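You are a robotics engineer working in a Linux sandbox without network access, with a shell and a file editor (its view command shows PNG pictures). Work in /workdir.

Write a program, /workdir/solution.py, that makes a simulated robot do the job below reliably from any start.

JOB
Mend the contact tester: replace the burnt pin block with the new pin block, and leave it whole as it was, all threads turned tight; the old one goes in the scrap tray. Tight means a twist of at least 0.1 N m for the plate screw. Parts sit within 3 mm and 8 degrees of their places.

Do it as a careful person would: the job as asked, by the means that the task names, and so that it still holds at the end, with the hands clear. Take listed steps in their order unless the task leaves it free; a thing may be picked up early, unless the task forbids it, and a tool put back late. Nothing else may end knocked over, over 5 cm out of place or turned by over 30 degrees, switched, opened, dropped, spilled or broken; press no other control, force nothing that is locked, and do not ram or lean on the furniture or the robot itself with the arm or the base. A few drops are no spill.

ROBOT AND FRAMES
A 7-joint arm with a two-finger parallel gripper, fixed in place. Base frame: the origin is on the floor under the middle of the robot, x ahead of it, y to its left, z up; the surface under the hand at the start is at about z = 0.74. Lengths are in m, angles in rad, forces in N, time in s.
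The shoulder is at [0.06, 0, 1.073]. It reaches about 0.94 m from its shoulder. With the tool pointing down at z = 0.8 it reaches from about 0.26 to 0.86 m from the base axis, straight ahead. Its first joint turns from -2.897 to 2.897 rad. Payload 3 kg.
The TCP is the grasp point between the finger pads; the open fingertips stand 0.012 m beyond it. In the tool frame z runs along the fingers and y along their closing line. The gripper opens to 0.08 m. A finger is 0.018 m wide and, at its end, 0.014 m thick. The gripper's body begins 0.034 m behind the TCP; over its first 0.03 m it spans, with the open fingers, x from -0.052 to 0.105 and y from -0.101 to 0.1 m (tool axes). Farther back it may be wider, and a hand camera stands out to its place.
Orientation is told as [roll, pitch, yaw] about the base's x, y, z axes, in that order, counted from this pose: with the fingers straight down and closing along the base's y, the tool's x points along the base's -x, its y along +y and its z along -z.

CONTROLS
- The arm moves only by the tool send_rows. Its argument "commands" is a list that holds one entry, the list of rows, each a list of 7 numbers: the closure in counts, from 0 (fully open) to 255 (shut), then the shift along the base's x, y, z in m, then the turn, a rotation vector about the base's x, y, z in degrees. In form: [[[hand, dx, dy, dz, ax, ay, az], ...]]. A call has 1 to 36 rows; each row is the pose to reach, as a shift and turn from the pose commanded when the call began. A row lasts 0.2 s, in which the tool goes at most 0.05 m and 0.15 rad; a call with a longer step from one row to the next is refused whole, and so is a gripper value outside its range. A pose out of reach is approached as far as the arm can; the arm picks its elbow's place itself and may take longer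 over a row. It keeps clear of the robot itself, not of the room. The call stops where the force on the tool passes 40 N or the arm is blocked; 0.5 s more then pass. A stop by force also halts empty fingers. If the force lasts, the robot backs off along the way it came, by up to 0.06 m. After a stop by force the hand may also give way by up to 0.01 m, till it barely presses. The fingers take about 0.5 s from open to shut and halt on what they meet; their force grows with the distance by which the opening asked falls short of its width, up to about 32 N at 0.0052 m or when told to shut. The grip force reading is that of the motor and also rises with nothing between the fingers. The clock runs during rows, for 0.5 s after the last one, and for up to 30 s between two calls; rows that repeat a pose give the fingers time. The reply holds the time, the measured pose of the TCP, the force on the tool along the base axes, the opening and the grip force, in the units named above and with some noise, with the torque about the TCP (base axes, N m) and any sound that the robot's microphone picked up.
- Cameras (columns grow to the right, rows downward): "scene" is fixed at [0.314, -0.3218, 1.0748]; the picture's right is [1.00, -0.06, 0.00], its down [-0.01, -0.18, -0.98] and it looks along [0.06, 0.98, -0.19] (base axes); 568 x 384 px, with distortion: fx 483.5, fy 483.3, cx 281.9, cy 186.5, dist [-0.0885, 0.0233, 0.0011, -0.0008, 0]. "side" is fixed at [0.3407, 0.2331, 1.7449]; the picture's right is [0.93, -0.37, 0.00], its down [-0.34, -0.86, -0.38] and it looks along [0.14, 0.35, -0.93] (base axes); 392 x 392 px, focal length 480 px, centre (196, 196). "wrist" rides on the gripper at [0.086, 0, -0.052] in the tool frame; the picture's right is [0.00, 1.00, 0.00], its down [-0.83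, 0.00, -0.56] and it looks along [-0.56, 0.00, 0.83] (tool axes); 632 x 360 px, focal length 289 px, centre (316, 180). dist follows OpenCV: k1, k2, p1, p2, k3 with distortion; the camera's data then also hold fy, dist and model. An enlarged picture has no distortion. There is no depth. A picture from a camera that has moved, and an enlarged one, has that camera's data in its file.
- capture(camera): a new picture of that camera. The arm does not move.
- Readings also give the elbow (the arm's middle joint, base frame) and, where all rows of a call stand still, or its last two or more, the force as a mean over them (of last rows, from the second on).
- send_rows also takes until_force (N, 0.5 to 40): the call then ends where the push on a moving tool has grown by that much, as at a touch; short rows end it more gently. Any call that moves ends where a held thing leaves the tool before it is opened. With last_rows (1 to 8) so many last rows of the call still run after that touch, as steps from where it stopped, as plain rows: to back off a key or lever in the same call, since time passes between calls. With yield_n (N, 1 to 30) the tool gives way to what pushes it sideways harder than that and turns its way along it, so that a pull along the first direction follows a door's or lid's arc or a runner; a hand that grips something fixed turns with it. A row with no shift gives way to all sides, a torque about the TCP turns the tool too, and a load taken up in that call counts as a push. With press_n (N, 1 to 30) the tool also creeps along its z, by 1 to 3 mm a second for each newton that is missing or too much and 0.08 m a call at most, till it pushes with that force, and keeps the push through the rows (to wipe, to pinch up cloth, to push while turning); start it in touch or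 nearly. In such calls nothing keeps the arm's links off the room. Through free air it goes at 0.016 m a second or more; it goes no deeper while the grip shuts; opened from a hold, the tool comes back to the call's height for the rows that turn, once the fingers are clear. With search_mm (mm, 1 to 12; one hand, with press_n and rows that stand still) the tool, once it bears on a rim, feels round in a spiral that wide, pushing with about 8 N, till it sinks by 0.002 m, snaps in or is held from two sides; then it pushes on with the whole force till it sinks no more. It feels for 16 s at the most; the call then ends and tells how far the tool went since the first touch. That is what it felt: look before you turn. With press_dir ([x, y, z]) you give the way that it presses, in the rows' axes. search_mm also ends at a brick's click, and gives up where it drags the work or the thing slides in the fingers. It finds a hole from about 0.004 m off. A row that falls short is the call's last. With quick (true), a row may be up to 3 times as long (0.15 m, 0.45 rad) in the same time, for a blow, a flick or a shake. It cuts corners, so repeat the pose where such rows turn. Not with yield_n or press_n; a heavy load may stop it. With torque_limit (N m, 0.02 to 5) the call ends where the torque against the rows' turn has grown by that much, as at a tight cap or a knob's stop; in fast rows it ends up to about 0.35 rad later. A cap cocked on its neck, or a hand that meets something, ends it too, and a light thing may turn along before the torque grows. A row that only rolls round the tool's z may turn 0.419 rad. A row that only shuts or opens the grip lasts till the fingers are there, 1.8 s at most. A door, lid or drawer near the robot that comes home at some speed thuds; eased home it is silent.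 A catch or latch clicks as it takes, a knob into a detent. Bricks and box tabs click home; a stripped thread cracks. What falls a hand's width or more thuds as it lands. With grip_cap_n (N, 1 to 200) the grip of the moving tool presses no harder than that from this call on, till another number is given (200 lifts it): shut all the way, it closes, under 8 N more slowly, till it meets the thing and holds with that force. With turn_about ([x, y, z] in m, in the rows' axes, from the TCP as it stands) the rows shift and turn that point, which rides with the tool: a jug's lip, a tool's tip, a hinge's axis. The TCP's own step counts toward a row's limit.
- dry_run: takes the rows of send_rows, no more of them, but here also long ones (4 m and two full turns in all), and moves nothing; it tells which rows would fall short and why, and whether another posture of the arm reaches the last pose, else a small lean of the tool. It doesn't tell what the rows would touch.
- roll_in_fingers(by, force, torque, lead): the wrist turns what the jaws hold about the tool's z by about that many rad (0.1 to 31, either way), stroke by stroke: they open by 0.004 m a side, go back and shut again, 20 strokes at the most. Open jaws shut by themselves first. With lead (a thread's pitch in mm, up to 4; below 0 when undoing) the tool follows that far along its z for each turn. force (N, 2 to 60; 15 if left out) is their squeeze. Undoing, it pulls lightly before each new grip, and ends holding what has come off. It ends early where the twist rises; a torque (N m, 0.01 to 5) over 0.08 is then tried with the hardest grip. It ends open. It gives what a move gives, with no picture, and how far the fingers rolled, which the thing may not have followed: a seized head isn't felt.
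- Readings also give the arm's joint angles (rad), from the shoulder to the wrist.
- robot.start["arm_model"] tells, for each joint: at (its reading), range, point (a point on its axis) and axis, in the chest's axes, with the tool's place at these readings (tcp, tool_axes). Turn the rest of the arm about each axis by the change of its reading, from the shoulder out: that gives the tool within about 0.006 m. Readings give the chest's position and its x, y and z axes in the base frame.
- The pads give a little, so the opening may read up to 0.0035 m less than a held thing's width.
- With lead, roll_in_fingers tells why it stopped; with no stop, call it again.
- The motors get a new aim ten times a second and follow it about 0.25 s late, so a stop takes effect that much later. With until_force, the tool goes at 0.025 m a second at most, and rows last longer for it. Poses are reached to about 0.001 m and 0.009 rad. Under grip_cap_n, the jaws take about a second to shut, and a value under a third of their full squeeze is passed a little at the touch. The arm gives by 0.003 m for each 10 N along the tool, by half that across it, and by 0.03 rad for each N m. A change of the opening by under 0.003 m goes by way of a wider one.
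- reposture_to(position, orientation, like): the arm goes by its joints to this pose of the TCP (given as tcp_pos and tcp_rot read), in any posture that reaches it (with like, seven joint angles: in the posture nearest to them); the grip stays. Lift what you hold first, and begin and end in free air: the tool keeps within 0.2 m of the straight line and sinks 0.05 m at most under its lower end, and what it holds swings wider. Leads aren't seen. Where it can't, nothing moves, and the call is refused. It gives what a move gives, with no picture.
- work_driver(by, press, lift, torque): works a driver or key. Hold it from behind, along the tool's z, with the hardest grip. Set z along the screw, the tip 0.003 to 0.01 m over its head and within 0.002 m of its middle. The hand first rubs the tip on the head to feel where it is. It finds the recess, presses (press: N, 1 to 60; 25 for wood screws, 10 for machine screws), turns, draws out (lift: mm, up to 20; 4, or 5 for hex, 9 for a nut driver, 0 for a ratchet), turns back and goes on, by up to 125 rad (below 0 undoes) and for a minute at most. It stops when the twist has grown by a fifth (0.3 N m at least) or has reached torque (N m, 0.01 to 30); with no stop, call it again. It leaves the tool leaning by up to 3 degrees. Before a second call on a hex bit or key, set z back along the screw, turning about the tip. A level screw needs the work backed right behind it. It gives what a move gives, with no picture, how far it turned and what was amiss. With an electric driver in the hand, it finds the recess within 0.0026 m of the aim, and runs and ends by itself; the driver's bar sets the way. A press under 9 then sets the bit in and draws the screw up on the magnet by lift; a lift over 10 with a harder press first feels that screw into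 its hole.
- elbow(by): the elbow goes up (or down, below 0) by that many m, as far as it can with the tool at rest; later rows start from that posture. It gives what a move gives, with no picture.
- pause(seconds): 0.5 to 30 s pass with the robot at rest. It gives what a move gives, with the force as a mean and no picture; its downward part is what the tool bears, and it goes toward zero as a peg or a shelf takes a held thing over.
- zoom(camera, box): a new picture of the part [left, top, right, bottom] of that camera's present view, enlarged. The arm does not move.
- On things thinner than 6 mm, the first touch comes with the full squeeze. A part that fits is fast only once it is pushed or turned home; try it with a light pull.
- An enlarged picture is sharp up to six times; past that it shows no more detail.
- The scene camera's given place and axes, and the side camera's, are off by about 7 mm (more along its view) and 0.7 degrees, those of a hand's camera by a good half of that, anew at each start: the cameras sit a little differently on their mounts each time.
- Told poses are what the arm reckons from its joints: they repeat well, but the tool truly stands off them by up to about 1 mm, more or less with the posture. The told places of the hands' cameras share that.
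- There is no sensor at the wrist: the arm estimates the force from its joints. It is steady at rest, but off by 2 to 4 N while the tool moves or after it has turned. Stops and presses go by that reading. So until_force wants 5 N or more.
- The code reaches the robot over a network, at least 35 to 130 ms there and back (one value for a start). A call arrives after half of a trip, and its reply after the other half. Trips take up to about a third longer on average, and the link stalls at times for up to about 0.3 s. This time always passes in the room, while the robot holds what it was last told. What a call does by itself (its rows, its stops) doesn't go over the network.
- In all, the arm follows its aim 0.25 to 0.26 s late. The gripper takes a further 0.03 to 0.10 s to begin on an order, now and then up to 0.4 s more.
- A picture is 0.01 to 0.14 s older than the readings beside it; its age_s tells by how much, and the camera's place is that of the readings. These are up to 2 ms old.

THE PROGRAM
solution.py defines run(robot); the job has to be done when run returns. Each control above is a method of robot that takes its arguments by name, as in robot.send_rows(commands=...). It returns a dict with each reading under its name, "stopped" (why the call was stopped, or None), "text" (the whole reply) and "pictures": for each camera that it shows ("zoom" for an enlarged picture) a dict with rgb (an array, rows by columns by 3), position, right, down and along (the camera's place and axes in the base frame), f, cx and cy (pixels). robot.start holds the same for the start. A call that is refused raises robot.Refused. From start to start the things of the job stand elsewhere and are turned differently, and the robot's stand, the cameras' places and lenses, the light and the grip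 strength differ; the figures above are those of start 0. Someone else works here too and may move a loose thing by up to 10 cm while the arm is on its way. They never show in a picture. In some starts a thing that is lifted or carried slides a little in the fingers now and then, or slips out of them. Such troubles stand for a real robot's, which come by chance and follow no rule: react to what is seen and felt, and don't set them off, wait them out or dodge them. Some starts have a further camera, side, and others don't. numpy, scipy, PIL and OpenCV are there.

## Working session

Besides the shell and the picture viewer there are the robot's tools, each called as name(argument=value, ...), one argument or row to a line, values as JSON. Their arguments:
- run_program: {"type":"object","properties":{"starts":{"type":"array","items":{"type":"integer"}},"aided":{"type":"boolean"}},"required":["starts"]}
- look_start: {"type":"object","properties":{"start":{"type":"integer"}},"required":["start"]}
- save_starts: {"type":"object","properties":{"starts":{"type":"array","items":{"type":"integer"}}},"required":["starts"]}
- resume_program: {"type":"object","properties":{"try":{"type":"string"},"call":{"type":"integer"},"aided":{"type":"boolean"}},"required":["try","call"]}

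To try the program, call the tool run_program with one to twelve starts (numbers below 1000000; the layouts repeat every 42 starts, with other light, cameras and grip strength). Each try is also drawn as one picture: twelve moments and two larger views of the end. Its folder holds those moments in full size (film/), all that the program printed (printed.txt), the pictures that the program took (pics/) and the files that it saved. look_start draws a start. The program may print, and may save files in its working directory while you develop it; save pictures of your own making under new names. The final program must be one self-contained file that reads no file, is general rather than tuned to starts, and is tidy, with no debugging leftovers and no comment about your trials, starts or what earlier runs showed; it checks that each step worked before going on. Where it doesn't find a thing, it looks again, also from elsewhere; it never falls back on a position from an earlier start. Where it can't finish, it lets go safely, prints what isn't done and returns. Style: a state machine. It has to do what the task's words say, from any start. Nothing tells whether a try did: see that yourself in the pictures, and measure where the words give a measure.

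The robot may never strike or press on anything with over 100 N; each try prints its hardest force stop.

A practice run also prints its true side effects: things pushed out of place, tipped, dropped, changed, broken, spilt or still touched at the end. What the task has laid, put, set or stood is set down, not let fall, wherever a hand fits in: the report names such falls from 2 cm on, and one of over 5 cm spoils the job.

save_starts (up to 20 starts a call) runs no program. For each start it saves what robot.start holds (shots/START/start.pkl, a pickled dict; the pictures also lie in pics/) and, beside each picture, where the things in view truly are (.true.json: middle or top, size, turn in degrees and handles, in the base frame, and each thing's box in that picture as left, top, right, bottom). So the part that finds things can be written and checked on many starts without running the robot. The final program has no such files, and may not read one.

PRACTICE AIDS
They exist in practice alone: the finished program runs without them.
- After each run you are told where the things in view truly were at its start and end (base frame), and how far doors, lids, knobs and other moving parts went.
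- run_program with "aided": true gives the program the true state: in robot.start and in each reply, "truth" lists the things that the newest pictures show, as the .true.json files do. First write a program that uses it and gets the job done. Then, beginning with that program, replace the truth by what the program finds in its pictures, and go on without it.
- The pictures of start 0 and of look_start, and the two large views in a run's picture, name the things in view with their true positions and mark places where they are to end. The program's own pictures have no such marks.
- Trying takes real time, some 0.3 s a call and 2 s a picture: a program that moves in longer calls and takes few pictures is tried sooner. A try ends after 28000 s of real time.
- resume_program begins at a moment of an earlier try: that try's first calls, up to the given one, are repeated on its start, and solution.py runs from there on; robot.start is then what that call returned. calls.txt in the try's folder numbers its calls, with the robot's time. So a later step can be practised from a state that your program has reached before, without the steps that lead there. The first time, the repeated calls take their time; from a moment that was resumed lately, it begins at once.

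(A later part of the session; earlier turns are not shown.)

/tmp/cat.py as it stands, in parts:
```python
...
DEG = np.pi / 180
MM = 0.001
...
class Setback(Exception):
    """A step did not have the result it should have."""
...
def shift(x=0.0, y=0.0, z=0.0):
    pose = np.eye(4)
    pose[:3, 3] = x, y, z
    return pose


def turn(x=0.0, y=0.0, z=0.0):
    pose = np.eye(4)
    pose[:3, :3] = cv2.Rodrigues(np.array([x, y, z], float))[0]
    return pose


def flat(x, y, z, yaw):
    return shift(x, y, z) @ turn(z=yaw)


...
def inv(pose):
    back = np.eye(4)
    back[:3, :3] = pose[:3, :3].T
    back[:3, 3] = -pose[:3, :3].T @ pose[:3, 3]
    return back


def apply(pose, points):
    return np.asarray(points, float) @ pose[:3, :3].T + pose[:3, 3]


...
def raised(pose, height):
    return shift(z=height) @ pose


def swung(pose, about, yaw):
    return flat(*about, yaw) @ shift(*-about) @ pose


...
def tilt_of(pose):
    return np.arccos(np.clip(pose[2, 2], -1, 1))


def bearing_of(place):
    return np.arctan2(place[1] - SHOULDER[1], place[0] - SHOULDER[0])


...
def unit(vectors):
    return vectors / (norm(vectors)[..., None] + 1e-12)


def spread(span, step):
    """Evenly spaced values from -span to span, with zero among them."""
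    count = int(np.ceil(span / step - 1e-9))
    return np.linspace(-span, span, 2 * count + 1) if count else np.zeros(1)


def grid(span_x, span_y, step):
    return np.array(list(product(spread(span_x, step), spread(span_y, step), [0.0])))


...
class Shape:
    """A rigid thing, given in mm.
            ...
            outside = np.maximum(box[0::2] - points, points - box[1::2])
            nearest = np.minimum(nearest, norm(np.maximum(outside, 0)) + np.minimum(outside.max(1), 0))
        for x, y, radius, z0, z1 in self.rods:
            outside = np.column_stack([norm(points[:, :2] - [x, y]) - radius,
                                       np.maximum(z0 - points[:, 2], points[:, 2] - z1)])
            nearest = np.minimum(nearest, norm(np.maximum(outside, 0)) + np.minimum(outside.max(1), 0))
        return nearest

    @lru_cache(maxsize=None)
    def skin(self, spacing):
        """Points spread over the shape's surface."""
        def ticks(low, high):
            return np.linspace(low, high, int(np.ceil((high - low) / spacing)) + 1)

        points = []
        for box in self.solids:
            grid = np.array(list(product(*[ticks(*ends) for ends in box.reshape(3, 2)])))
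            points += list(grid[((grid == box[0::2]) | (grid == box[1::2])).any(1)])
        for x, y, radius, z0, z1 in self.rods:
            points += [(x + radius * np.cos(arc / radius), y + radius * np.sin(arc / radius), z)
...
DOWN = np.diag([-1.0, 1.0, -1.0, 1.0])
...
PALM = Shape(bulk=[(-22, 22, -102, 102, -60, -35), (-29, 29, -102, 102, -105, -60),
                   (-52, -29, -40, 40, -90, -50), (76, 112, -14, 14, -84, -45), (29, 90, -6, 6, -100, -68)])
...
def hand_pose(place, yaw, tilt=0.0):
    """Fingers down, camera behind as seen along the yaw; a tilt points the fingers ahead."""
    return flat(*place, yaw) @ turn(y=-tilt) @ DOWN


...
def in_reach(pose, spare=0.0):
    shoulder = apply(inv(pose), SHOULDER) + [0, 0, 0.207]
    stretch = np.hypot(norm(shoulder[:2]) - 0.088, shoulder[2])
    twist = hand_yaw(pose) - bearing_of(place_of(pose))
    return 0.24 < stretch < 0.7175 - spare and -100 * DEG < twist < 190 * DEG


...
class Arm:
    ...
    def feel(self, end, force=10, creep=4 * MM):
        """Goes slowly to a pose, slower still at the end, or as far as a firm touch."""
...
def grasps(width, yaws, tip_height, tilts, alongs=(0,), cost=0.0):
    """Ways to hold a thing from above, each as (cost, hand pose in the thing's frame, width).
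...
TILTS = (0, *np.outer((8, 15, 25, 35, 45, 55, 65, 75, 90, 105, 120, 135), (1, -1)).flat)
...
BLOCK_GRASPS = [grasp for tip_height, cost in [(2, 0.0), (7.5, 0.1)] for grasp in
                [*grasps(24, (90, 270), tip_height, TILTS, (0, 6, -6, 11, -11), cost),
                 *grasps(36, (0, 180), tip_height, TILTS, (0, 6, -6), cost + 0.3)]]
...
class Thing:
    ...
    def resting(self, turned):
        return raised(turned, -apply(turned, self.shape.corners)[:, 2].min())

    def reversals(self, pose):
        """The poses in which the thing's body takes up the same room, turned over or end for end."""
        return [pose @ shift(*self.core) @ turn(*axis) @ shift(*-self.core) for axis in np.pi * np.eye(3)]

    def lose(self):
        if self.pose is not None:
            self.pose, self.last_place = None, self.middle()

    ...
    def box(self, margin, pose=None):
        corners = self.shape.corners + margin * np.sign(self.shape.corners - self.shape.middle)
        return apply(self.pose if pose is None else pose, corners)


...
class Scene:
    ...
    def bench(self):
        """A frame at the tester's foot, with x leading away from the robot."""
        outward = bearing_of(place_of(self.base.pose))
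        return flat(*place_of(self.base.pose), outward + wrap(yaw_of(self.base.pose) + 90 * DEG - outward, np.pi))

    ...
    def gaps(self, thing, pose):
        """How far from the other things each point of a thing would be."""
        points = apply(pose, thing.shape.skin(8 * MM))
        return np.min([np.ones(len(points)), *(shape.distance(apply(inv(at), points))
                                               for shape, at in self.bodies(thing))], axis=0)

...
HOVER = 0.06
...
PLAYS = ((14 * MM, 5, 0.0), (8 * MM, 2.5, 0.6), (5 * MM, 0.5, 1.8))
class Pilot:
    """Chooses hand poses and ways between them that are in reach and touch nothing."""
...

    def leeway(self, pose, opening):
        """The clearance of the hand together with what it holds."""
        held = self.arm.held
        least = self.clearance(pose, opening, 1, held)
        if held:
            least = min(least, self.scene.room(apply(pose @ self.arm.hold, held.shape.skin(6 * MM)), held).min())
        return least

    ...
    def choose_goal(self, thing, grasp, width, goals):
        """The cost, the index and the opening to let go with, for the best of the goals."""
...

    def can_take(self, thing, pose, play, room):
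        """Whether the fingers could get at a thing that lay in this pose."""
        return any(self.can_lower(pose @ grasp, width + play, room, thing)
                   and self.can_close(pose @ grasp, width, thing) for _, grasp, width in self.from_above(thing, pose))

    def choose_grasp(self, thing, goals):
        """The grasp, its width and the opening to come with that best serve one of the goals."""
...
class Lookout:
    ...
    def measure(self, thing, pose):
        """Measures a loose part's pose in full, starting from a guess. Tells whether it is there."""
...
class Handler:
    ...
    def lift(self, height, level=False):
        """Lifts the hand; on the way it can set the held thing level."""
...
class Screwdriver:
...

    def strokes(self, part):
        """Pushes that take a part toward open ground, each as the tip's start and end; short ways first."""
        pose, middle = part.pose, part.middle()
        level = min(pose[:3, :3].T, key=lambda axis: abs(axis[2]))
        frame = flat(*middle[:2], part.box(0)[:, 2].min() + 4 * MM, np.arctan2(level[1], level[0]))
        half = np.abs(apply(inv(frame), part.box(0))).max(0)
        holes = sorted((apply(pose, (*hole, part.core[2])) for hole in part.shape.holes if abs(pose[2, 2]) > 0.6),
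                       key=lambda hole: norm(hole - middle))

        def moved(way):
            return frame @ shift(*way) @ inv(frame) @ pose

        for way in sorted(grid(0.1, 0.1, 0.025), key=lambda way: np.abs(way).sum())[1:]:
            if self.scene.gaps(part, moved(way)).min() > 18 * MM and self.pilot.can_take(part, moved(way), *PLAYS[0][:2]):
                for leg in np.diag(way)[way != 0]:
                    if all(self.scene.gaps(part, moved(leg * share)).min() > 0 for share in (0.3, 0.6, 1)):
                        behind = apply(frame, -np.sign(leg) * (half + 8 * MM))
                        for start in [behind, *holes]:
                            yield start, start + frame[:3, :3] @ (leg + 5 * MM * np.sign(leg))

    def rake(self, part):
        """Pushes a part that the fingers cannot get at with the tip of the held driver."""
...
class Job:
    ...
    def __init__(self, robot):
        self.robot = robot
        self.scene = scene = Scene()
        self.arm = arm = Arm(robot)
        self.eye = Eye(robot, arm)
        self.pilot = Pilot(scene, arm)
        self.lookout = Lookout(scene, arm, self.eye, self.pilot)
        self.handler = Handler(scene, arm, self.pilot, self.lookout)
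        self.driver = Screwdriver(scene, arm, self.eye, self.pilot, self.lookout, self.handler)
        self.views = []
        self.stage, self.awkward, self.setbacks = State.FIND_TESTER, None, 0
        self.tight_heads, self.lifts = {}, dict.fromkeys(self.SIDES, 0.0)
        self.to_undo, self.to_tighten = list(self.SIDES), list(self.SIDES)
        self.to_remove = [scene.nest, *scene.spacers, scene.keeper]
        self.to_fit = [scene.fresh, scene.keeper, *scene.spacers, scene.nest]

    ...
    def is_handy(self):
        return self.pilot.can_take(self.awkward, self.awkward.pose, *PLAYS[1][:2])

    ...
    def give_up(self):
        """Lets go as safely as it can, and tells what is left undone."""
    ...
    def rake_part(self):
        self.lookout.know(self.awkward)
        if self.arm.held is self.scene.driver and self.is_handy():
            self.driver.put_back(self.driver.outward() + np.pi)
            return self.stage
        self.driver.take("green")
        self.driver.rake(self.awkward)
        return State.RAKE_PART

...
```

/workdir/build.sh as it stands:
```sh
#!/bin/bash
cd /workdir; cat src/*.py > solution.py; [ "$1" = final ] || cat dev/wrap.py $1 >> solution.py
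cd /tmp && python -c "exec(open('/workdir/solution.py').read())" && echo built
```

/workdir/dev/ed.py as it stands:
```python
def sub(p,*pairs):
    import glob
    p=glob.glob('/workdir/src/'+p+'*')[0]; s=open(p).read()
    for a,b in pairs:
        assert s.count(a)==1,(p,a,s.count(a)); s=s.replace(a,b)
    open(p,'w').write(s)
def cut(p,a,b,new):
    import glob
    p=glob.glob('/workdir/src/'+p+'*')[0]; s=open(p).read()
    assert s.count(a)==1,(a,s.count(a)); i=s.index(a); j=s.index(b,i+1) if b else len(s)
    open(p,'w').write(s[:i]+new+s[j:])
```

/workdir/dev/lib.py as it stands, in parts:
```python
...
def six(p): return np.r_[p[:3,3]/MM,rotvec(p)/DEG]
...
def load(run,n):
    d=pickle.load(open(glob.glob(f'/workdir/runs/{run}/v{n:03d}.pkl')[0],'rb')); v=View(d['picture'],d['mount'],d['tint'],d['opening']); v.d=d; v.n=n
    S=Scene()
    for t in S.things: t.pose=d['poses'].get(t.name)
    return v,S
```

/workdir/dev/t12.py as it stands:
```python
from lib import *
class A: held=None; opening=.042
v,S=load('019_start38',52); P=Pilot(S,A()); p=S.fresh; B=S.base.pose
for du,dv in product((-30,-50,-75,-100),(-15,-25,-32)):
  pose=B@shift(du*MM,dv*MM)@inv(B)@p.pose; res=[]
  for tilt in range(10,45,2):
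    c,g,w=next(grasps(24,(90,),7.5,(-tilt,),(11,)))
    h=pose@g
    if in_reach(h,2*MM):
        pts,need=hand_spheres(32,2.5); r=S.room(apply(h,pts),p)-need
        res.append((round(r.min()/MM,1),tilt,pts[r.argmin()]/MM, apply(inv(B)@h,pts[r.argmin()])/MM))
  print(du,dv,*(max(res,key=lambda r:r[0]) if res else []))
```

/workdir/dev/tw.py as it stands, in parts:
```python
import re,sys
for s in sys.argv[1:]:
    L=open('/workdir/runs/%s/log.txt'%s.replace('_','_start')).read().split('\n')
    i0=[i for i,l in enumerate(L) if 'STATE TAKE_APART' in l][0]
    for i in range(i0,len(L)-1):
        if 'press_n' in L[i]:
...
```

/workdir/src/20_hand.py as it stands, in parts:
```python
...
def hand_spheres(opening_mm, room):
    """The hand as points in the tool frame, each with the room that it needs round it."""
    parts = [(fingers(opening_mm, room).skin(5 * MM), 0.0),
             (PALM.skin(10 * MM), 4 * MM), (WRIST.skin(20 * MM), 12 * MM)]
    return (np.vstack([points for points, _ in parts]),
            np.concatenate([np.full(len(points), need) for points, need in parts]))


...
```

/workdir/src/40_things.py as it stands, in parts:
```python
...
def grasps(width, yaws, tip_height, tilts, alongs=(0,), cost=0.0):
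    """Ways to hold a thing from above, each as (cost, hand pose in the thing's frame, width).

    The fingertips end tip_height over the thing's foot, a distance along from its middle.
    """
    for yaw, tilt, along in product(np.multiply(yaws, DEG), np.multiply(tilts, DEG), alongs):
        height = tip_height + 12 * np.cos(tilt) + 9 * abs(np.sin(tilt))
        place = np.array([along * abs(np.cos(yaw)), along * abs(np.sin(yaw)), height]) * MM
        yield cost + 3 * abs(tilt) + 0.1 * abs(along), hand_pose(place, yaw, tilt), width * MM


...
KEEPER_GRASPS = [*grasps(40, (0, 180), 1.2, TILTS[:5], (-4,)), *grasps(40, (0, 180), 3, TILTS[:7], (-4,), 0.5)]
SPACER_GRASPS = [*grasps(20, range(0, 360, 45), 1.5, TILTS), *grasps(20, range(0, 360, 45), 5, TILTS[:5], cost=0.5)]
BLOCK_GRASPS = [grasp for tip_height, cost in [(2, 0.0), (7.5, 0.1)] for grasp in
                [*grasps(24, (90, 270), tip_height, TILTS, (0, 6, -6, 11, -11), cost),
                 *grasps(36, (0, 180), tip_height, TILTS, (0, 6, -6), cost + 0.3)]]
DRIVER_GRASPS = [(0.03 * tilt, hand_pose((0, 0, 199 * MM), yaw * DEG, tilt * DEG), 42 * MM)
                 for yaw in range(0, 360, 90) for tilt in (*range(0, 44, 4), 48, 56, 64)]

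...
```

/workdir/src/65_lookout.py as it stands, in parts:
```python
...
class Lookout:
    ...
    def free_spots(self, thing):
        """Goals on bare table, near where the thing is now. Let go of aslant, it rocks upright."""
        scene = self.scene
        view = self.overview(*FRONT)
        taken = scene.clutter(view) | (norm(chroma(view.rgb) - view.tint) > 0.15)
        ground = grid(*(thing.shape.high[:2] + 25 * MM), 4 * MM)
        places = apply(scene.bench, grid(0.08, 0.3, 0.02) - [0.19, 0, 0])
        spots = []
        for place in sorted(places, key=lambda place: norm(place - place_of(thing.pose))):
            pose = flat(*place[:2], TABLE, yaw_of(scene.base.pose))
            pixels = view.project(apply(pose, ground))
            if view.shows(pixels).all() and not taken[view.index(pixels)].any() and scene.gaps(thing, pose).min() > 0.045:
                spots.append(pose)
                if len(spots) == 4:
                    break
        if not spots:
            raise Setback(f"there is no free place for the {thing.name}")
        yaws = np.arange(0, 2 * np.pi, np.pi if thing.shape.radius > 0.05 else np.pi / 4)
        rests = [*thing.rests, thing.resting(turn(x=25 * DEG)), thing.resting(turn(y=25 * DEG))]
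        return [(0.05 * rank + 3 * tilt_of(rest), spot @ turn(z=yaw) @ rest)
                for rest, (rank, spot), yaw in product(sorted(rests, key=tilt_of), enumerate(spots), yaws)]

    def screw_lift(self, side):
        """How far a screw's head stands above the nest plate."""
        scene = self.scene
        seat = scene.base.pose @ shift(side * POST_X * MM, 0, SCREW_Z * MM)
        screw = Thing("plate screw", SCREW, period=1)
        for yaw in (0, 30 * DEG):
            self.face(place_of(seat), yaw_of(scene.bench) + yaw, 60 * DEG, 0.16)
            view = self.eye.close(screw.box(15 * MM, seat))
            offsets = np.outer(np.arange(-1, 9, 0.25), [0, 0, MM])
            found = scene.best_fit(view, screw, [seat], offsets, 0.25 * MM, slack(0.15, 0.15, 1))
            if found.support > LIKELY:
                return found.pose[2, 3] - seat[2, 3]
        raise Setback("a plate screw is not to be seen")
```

View /workdir/pics/a.png

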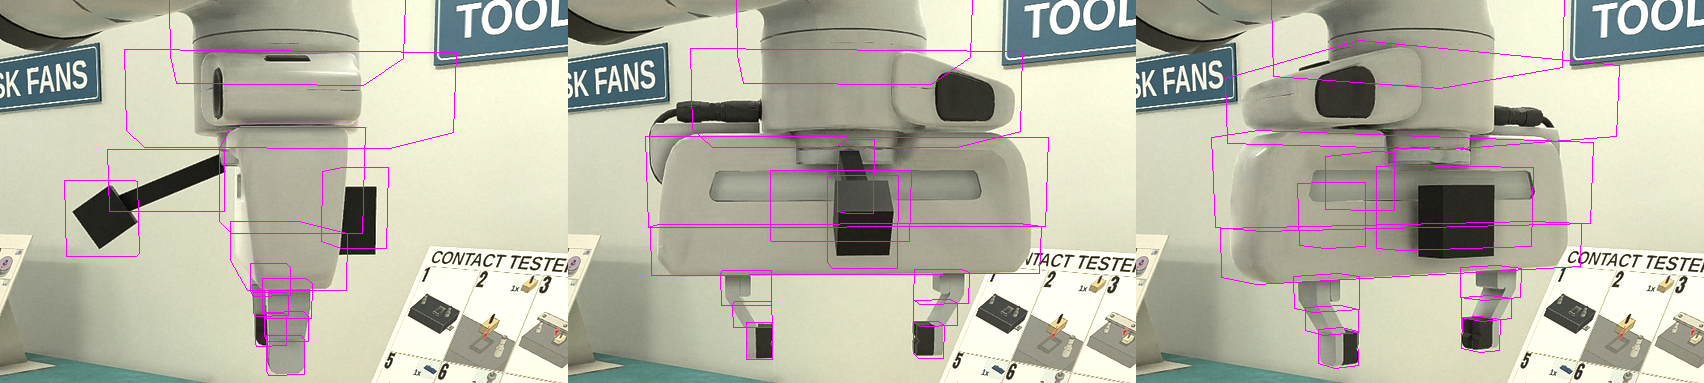

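```bash
cd /workdir/dev; python - <<'E'
from ed import *
cut('20','PALM = ','\n\n@lru_cache(maxsize=None)\ndef fingers','''PALM = Shape(rods=[(0, 0, 46, -150, -105)],
             bulk=[(-20, 20, -102, 102, -60, -35), (-28, 28, -102, 102, -105, -60), (-31, 31, -86, 0, -141, -105),
                   (-8, 8, 0, 100, -122, -105), (-52, -28, -16, 16, -81, -47), (76, 112, -14, 14, -84, -47),
                   (28, 90, -6, 6, -100, -68)])
WRIST = Shape(rods=[(0, 0, 55, -280, -150)])
''')
cut('80','    def strokes',None,'''

class Rake:
    """Uses the held driver's tip to push a part that the fingers cannot get at."""

    def __init__(self, scene, arm, pilot, lookout, handler):
        self.scene, self.arm, self.pilot, self.lookout, self.handler = scene, arm, pilot, lookout, handler

    def ways_out(self, part, frame):
        """Shifts and turns, in a frame at the part, after which it could be taken; short ones first."""
        yaws = spread(0 if part.shape.holes.size else 30 * DEG, 15 * DEG)
        ways = sorted(product(grid(0.1, 0.1, 0.0125), yaws), key=lambda way: np.abs(way[0]).sum() + 0.06 * abs(way[1]))
        for way, yaw in ways:
            pose = frame @ flat(*way, yaw) @ inv(frame) @ part.pose
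            if way.any() and self.scene.gaps(part, pose).min() > 8 * MM and self.pilot.can_take(part, pose, PLAYS[0]):
                yield way, yaw

    def strokes(self, part):
        """Pushes toward open ground, each as the tip's start, its travel and the part's pose after it."""
        middle, size = part.middle(), part.shape.radius
        level = next(axis for axis in part.pose[:3, :3].T if abs(axis[2]) < 0.6)
        frame = flat(*middle[:2], part.box(0)[:, 2].min() + 4 * MM, np.arctan2(level[1], level[0]))
        half = np.abs(apply(inv(frame), part.box(0))).max(0)
        holes = [apply(part.pose, (*hole, part.core[2])) for hole in sorted(part.shape.holes, key=norm)
                 if abs(part.pose[2, 2]) > 0.6]
        for way, yaw in self.ways_out(part, frame):
            for leg in sorted(np.diag(np.clip(way, -0.7 * size, 0.7 * size))[way != 0], key=norm, reverse=True):
                travel = frame[:3, :3] @ leg
                poses = [shift(*travel * share) @ part.pose for share in (0.3, 0.6, 1)]
                if all(self.scene.gaps(part, pose).min() > 0 for pose in poses):
                    aside = np.cross(unit(leg), [0, 0, 0.35 * size * yaw])
                    for start in [apply(frame, aside - unit(leg) * (half + 7 * MM)), *holes]:
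                        yield start, travel + 4 * MM * unit(travel), swung(poses[-1], middle + travel, yaw / 2)

    def hand_for(self, part, tip, travel):
        """A hand pose from which the tip can make a stroke, if there is one."""
        for lean, yaw in product(np.arange(0, 35, 10) * DEG, spread(np.pi, 30 * DEG)):
            hand = flat(*tip, bearing_of(tip)) @ turn(y=-lean) @ turn(z=yaw) @ inv(self.arm.hold)
            poses = [raised(shift(*travel * share) @ hand, height) for share, height in product((0, 0.5, 1), (0, HOVER))]
            if all(in_reach(pose, 10 * MM) and self.pilot.leeway(pose, self.arm.opening, part) > MM for pose in poses):
                return hand
        return None

    def push(self, part):
        arm = self.arm
        for tip, travel, outcome in self.strokes(part):
            hand = self.hand_for(part, tip, travel)
            if hand is not None:
                self.pilot.travel(raised(hand, HOVER))
                arm.feel(hand, 8, creep=25 * MM)
                part.pose = outcome
                arm.feel(shift(*travel) @ arm.aim, 10, creep=20 * MM)
                self.handler.lift(HOVER)
                if not self.lookout.measure(part, outcome):
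                    part.lose()
                return
        raise Setback(f"there is no way to get at the {part.name}")


''')
sub('60',('''    def leeway(self, pose, opening):''','''    def leeway(self, pose, opening, *but):'''),
('held.shape.skin(6 * MM)), held).min())','held.shape.skin(6 * MM)), held, *but).min())'),
('''    def can_take(self, thing, pose, play, room):
        """Whether the fingers could get at a thing that lay in this pose."""
''','''    def can_take(self, thing, pose, manner):
        """Whether the fingers could get at a thing that lay in this pose, in one of the PLAYS."""
        play, room, _ = manner
'''))
sub('90',('*PLAYS[1][:2])','PLAYS[1])'),('self.driver.rake(self.awkward)','self.rake.push(self.awkward)'),
('''        self.views = []
''','''        self.rake = Rake(scene, arm, self.pilot, self.lookout, self.handler)
        self.views = []
'''))
E
cat > t11.py <<'E'
from lib import *
class A: held=None; opening=.042
def setup(run,n):
    v,S=load(run,n); a=A(); P=Pilot(S,a); return v,S,a,P,Rake(S,a,P,None,None)
rng=np.random.default_rng(0)
def rk(S,a,P,D,part):
    for i in range(8):
        t=time.time(); a.held=S.driver; a.hold=inv(hand_pose((0,0,.199),np.pi,28*DEG))
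        if P.can_take(part,part.pose,PLAYS[1]): print('handy'); return
        for tip,tr,out in D.strokes(part):
            h=D.hand_for(part,tip,tr)
            if h is not None:
                part.pose=out@turn(z=rng.normal()*8*DEG); print(apply(inv(S.base.pose),tip)/MM, six(inv(S.base.pose)@part.pose).round(),tilt_of(h@a.hold)//DEG,'%.1f'%(time.time()-t)); break
        else: print('none'); return
if __name__=='__main__':
  for k in range(3):
    v,S,a,P,D=setup('019_start38',52); rk(S,a,P,D,S.fresh)
    a.held=None
    try: g=P.choose_grasp(S.fresh,[(0,S.base.pose@S.seats[S.fresh]@turn(z=y)) for y in (0,np.pi)]); print(six(g[0]@DOWN),g[1:])
    except Awkward: print('AWK')
  v,S,a,P,D=setup('019_start4',80)
  for vv in (-127,-110,-95,-86):
    S.nest.pose=S.base.pose@shift(0,vv*MM,0); print(vv); rk(S,a,P,D,S.nest)
E
cat > t14.py <<'E'
from t11 import *
for run,n in (('019_start38',52),('019_start37',58)):
  for nm in ('fresh','spacer'):
    v,S,a,P,D=setup(run,n); part=S.fresh if nm=='fresh' else S.spacers[0]; seat=S.seats[part]
    if nm=='spacer': S.keeper.pose=S.base.pose@S.seats[S.keeper]
    ways=[seat,part.reversals(seat)[0]] if nm=='spacer' else [seat]
    goals=[(0.,S.base.pose@w@turn(z=y)) for w in ways for y in np.arange(0,359*DEG,max(part.period,45*DEG))]
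    rests=[*part.rests,part.resting(turn(x=25*DEG)),part.resting(turn(y=25*DEG))]
    fs=[(3*tilt_of(r),S.base.pose@shift(-.2,-.22,0)@turn(z=y)@r) for r in sorted(rests,key=tilt_of) for k in range(4) for y in np.arange(8)*np.pi/4]
    for ri,rest in list(enumerate(part.rests))[1:]:
        o=[]
        for yaw in range(10,360,45):
            part.pose=S.base.pose@flat(-.2,-.2,0,yaw*DEG)@rest; t=time.time()
            try: P.choose_grasp(part,goals); r='D'
            except Awkward:
                try: g=P.choose_grasp(part,fs); r='T%.0f'%(tilt_of(fs[P.choose_goal(part,g[0],g[1],fs)[1]][1])/DEG)
                except Awkward: r='X'
            o.append(r+'(%.0fs)'%(time.time()-t))
        print(run,nm,ri,*o)
E
python t11.py; python t14.py
```

```text
none
AWK
none
AWK
none
AWK
-127
handy
-110
[ -0. -74.   4.] [  -0. -135.    0.    0.    0.    1.] 0.0 0.5
handy
-95
[  0. -59.   4.] [  -0. -132.    0.    0.    0.   -1.] 0.0 0.8
handy
-86
[ 23.5 -86.    5. ] [   0. -136.    0.    0.    0.    5.] 0.0 0.9
handy
019_start38 fresh 1 T25(2s) T25(3s) T25(3s) T90(4s) T25(1s) T25(2s) T25(2s) T25(1s)
019_start38 fresh 2 D(0s) D(0s) D(0s) D(0s) D(0s) T90(11s) D(0s) D(0s)
019_start38 spacer 1 X(0s) X(0s) X(0s) X(0s) X(0s) X(0s) X(0s) X(0s)
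019_start37 fresh 1 T25(2s) T25(3s) T25(2s) T25(2s) T25(2s) T25(3s) T25(3s) T25(1s)
019_start37 fresh 2 D(0s) D(0s) D(0s) D(0s) D(0s) D(0s) D(0s) D(0s)
019_start37 spacer 1 X(0s) X(0s) X(0s) X(0s) X(0s) X(0s) X(0s) X(0s)
```

```bash
cd /workdir/dev; python - <<'E'
from ed import *
sub('40',('''along * abs(np.cos(yaw)), along * abs(np.sin(yaw)), height''','''along * np.cos(yaw % np.pi), along * np.sin(yaw % np.pi), height'''),
('''[*grasps(20, range(0, 360, 45), 1.5, TILTS), *grasps''','''[*grasps(20, range(0, 360, 45), 1.5, TILTS, (0, 3.5, -3.5, 6, -6)),
                 *grasps'''))
sub('80',('PLAYS[0])','PLAYS[1])'))
sub('90',('PLAYS[1])','PLAYS[2])'))
cut('65','        return [(0.05 * rank + 3','    def screw_lift','''        goals = [(0.05 * rank + 3 * tilt_of(rest), spot @ turn(z=yaw) @ rest)
                 for rest, (rank, spot), yaw in product(sorted(rests, key=tilt_of), enumerate(spots), yaws)]
        # What stays lying is best set upright later if its top points to the left.
        return [(cost + 1 - goal[:3, 2] @ scene.bench[:3, 1], goal) for cost, goal in goals]

''')
E
python -c "
import numpy as np; print(np.multiply([0,90,180,270],np.pi/180)%np.pi)"; sed -i 's/PLAYS\[1\]/PLAYS[2]/' t11.py; python t11.py; python t14.py
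```

```text
[0.         1.57079633 0.         1.57079633]
none
AWK
none
AWK
none
AWK
-127
handy
-110
[ -0. -74.   4.] [  -0. -135.    0.    0.    0.    1.] 0.0 0.4
handy
-95
[  0. -59.   4.] [  -0. -132.    0.    0.    0.   -1.] 0.0 0.8
handy
-86
[ 23.5 -86.    5. ] [   0. -136.    0.    0.    0.    5.] 0.0 0.8
handy
019_start38 fresh 1 T25(2s) T25(3s) T25(3s) T90(3s) T25(1s) T25(2s) T25(2s) T25(1s)
019_start38 fresh 2 D(0s) D(0s) D(0s) D(0s) D(0s) T90(11s) D(0s) D(0s)
019_start38 spacer 1 D(0s) D(0s) D(1s) D(1s) D(1s) T90(4s) D(0s) D(0s)
019_start37 fresh 1 T25(2s) T25(3s) T25(2s) T25(2s) T25(2s) T25(3s) T25(3s) T25(2s)
019_start37 fresh 2 D(0s) D(0s) D(0s) D(0s) D(0s) D(0s) D(0s) D(0s)
019_start37 spacer 1 D(1s) D(1s) D(1s) D(1s) D(1s) D(0s) D(0s) D(0s)
```

```bash
cd /workdir/dev; python t12.py; cat > t15.py <<'E'
from t11 import *
from itertools import islice
v,S,a,P,D=setup('019_start38',52); a.held=S.driver; a.hold=inv(hand_pose((0,0,.199),np.pi,28*DEG))
for tip,tr,out in islice(D.strokes(S.fresh),6): print(apply(inv(S.base.pose),tip)/MM,tr/MM)
E
python t15.py
```

```text
-30 -15 -3.3 26 [-52. -16. -47.] [28.81 27.31 40.71]
-30 -25 -2.7 20 [-52. -16. -47.] [28.58 19.65 47.28]
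-30 -32 -0.5 18 [-52.  -8. -47.] [36.48 14.15 49.46]
-50 -15 -3.3 26 [-52. -16. -47.] [ 8.81 27.31 40.71]
-50 -25 -4.7 26 [-52. -16. -47.] [ 8.81 17.31 40.71]
-50 -32 -0.6 18 [-52. -16. -47.] [ 8.5  13.59 49.38]
-75 -15 -5.6 28 [-52. -16. -47.] [-16.12  26.69  38.43]
-75 -25 -5.0 26 [-52.  16. -47.] [15.73 19.58 41.01]
-75 -32 -2.5 20 [-52.   8. -47.] [ 7.52 14.35 47.51]
-100 -15 -10.2 32 [-52. -16. -47.] [-41.01  25.71  33.76]
-100 -25 -3.3 26 [-52. -16. -47.] [-41.19  17.31  40.71]
-100 -32 -0.4 22 [-13.5  -45.5  -22.25] [-73.87  54.63  36.71]
```

```bash
cd /workdir/dev; python - <<'E'
from ed import *
sub('40',('''(0, 6, -6), cost + 0.3)]]
''','''(0, 6, -6), cost + 0.3)]]
BLOCK_GRASPS += grasps(24, (90, 270), 10, range(-30, 31, 3), (12, -12), 2.0)
'''))
sub('20',('(PALM.skin(10 * MM), 4 * MM)','(PALM.skin(10 * MM), 3.5 * MM)'))
E
python t11.py | head -24
```

```text
[ 88.73 123.25   3.57] [  50.  121.   -0.    1.    1. -175.] 9.0 6.3
[ 69.06 122.19   3.58] [  37.  119.   -0.    1.    1. -176.] 9.0 1.0
[ 35.65 144.56   3.57] [  38.  107.   -0.    1.    1. -171.] 9.0 0.3
[ 57.33 109.98   3.58] [  26.  105.   -0.    1.    1. -170.] 0.0 1.2
[ 21.58 129.76   3.58] [  28.   93.   -0.    1.    1. -174.] 9.0 0.5
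handy
[  0.    12.    24.19 -14.13  14.13  89.19] (0.024, 0.032)
[ 88.73 123.25   3.57] [  50.  121.   -0.    1.    1. -173.] 9.0 5.6
[ 69.   122.83   3.58] [  30.  118.   -0.    1.    1. -163.] 9.0 4.4
[ 25.25 142.9    3.6 ] [  34.  106.   -0.    1.    1. -163.] 9.0 1.0
[ 28.97 130.92   3.62] [  40.   87.   -0.    1.    1. -176.] 9.0 3.1
handy
[  0.    12.    24.19 -14.13  14.13  89.19] (0.024, 0.029)
[ 88.73 123.25   3.57] [ 50. 121.  -0.  -1.  -1. 174.] 9.0 5.0
none
AWK
-127
handy
-110
[ -0. -74.   4.] [  -0. -135.    0.    0.    0.   -5.] 0.0 0.4
handy
-95
[  0. -59.   4.] [  -0. -132.    0.    0.    0.    0.] 0.0 0.8
handy
```

```bash
cd /workdir/dev; cat > t15.py <<'E'
from t11 import *
v,S,a,P,D=setup('019_start38',52); p=S.fresh; B=S.base.pose
for vv in range(115,20,-10):
    o=[]
    for yaw in (-20,-10,0,10,20,30):
        s=''
        for u in range(-30,140,12):
            q=B@flat(u*MM,vv*MM,0,yaw*DEG)
            s+='#' if S.gaps(p,q).min()<0 else '2' if P.can_take(p,q,PLAYS[1]) else '1' if P.can_take(p,q,PLAYS[2]) else '.'
        o.append(s)
    print('%3d'%vv,*o)
E
time python t15.py
```

```text
115 ............... ............... ............... ..............# ..............# ..............#
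105 ..............# ............... .....22........ ..............# ..............# ..............#
 95 ..............# ..1..22.......# .2.2222........ 1..222........# ..............# ..............#
 85 ..............# ..............# 1122222........ ..............# ..............# ..............#
 75 ###########...# ..............# ......2........ .....2........# ############..# ###########...#
 65 #############.# #############.# ############... ############..# ############..# ############..#
 55 #############.# #############.# ############... ############..# ############..# ############..#
 45 #############.# #############.# ############... ############..# #############.# #############.#
 35 #############.# #############.# ############... #############.. #############.# #############..
 25 #############.# #############.# ############... #############1. #############.. #############..
real	2m35.491s
user	2m35.571s
sys	0m0.044s
```

```bash
cd /workdir/dev; python - <<'E'
from ed import *
cut('80','        yaws = spread(0 if part.shape.holes','            pose = frame @ flat','''        places = grid(0.1, 0.1, np.clip(part.shape.radius / 4, 9 * MM, 20 * MM))
        yaws = spread(0 if part.shape.holes.size else 40 * DEG, 10 * DEG)
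        for way, yaw in sorted(product(places, yaws), key=lambda way: np.abs(way[0]).sum() + 0.06 * abs(way[1])):
''')
sub('80',('0.35 * size * yaw]','size * np.clip(0.5 * yaw, -0.25, 0.25)]'))
E
cd ..
./build.sh
```

```text
built
```

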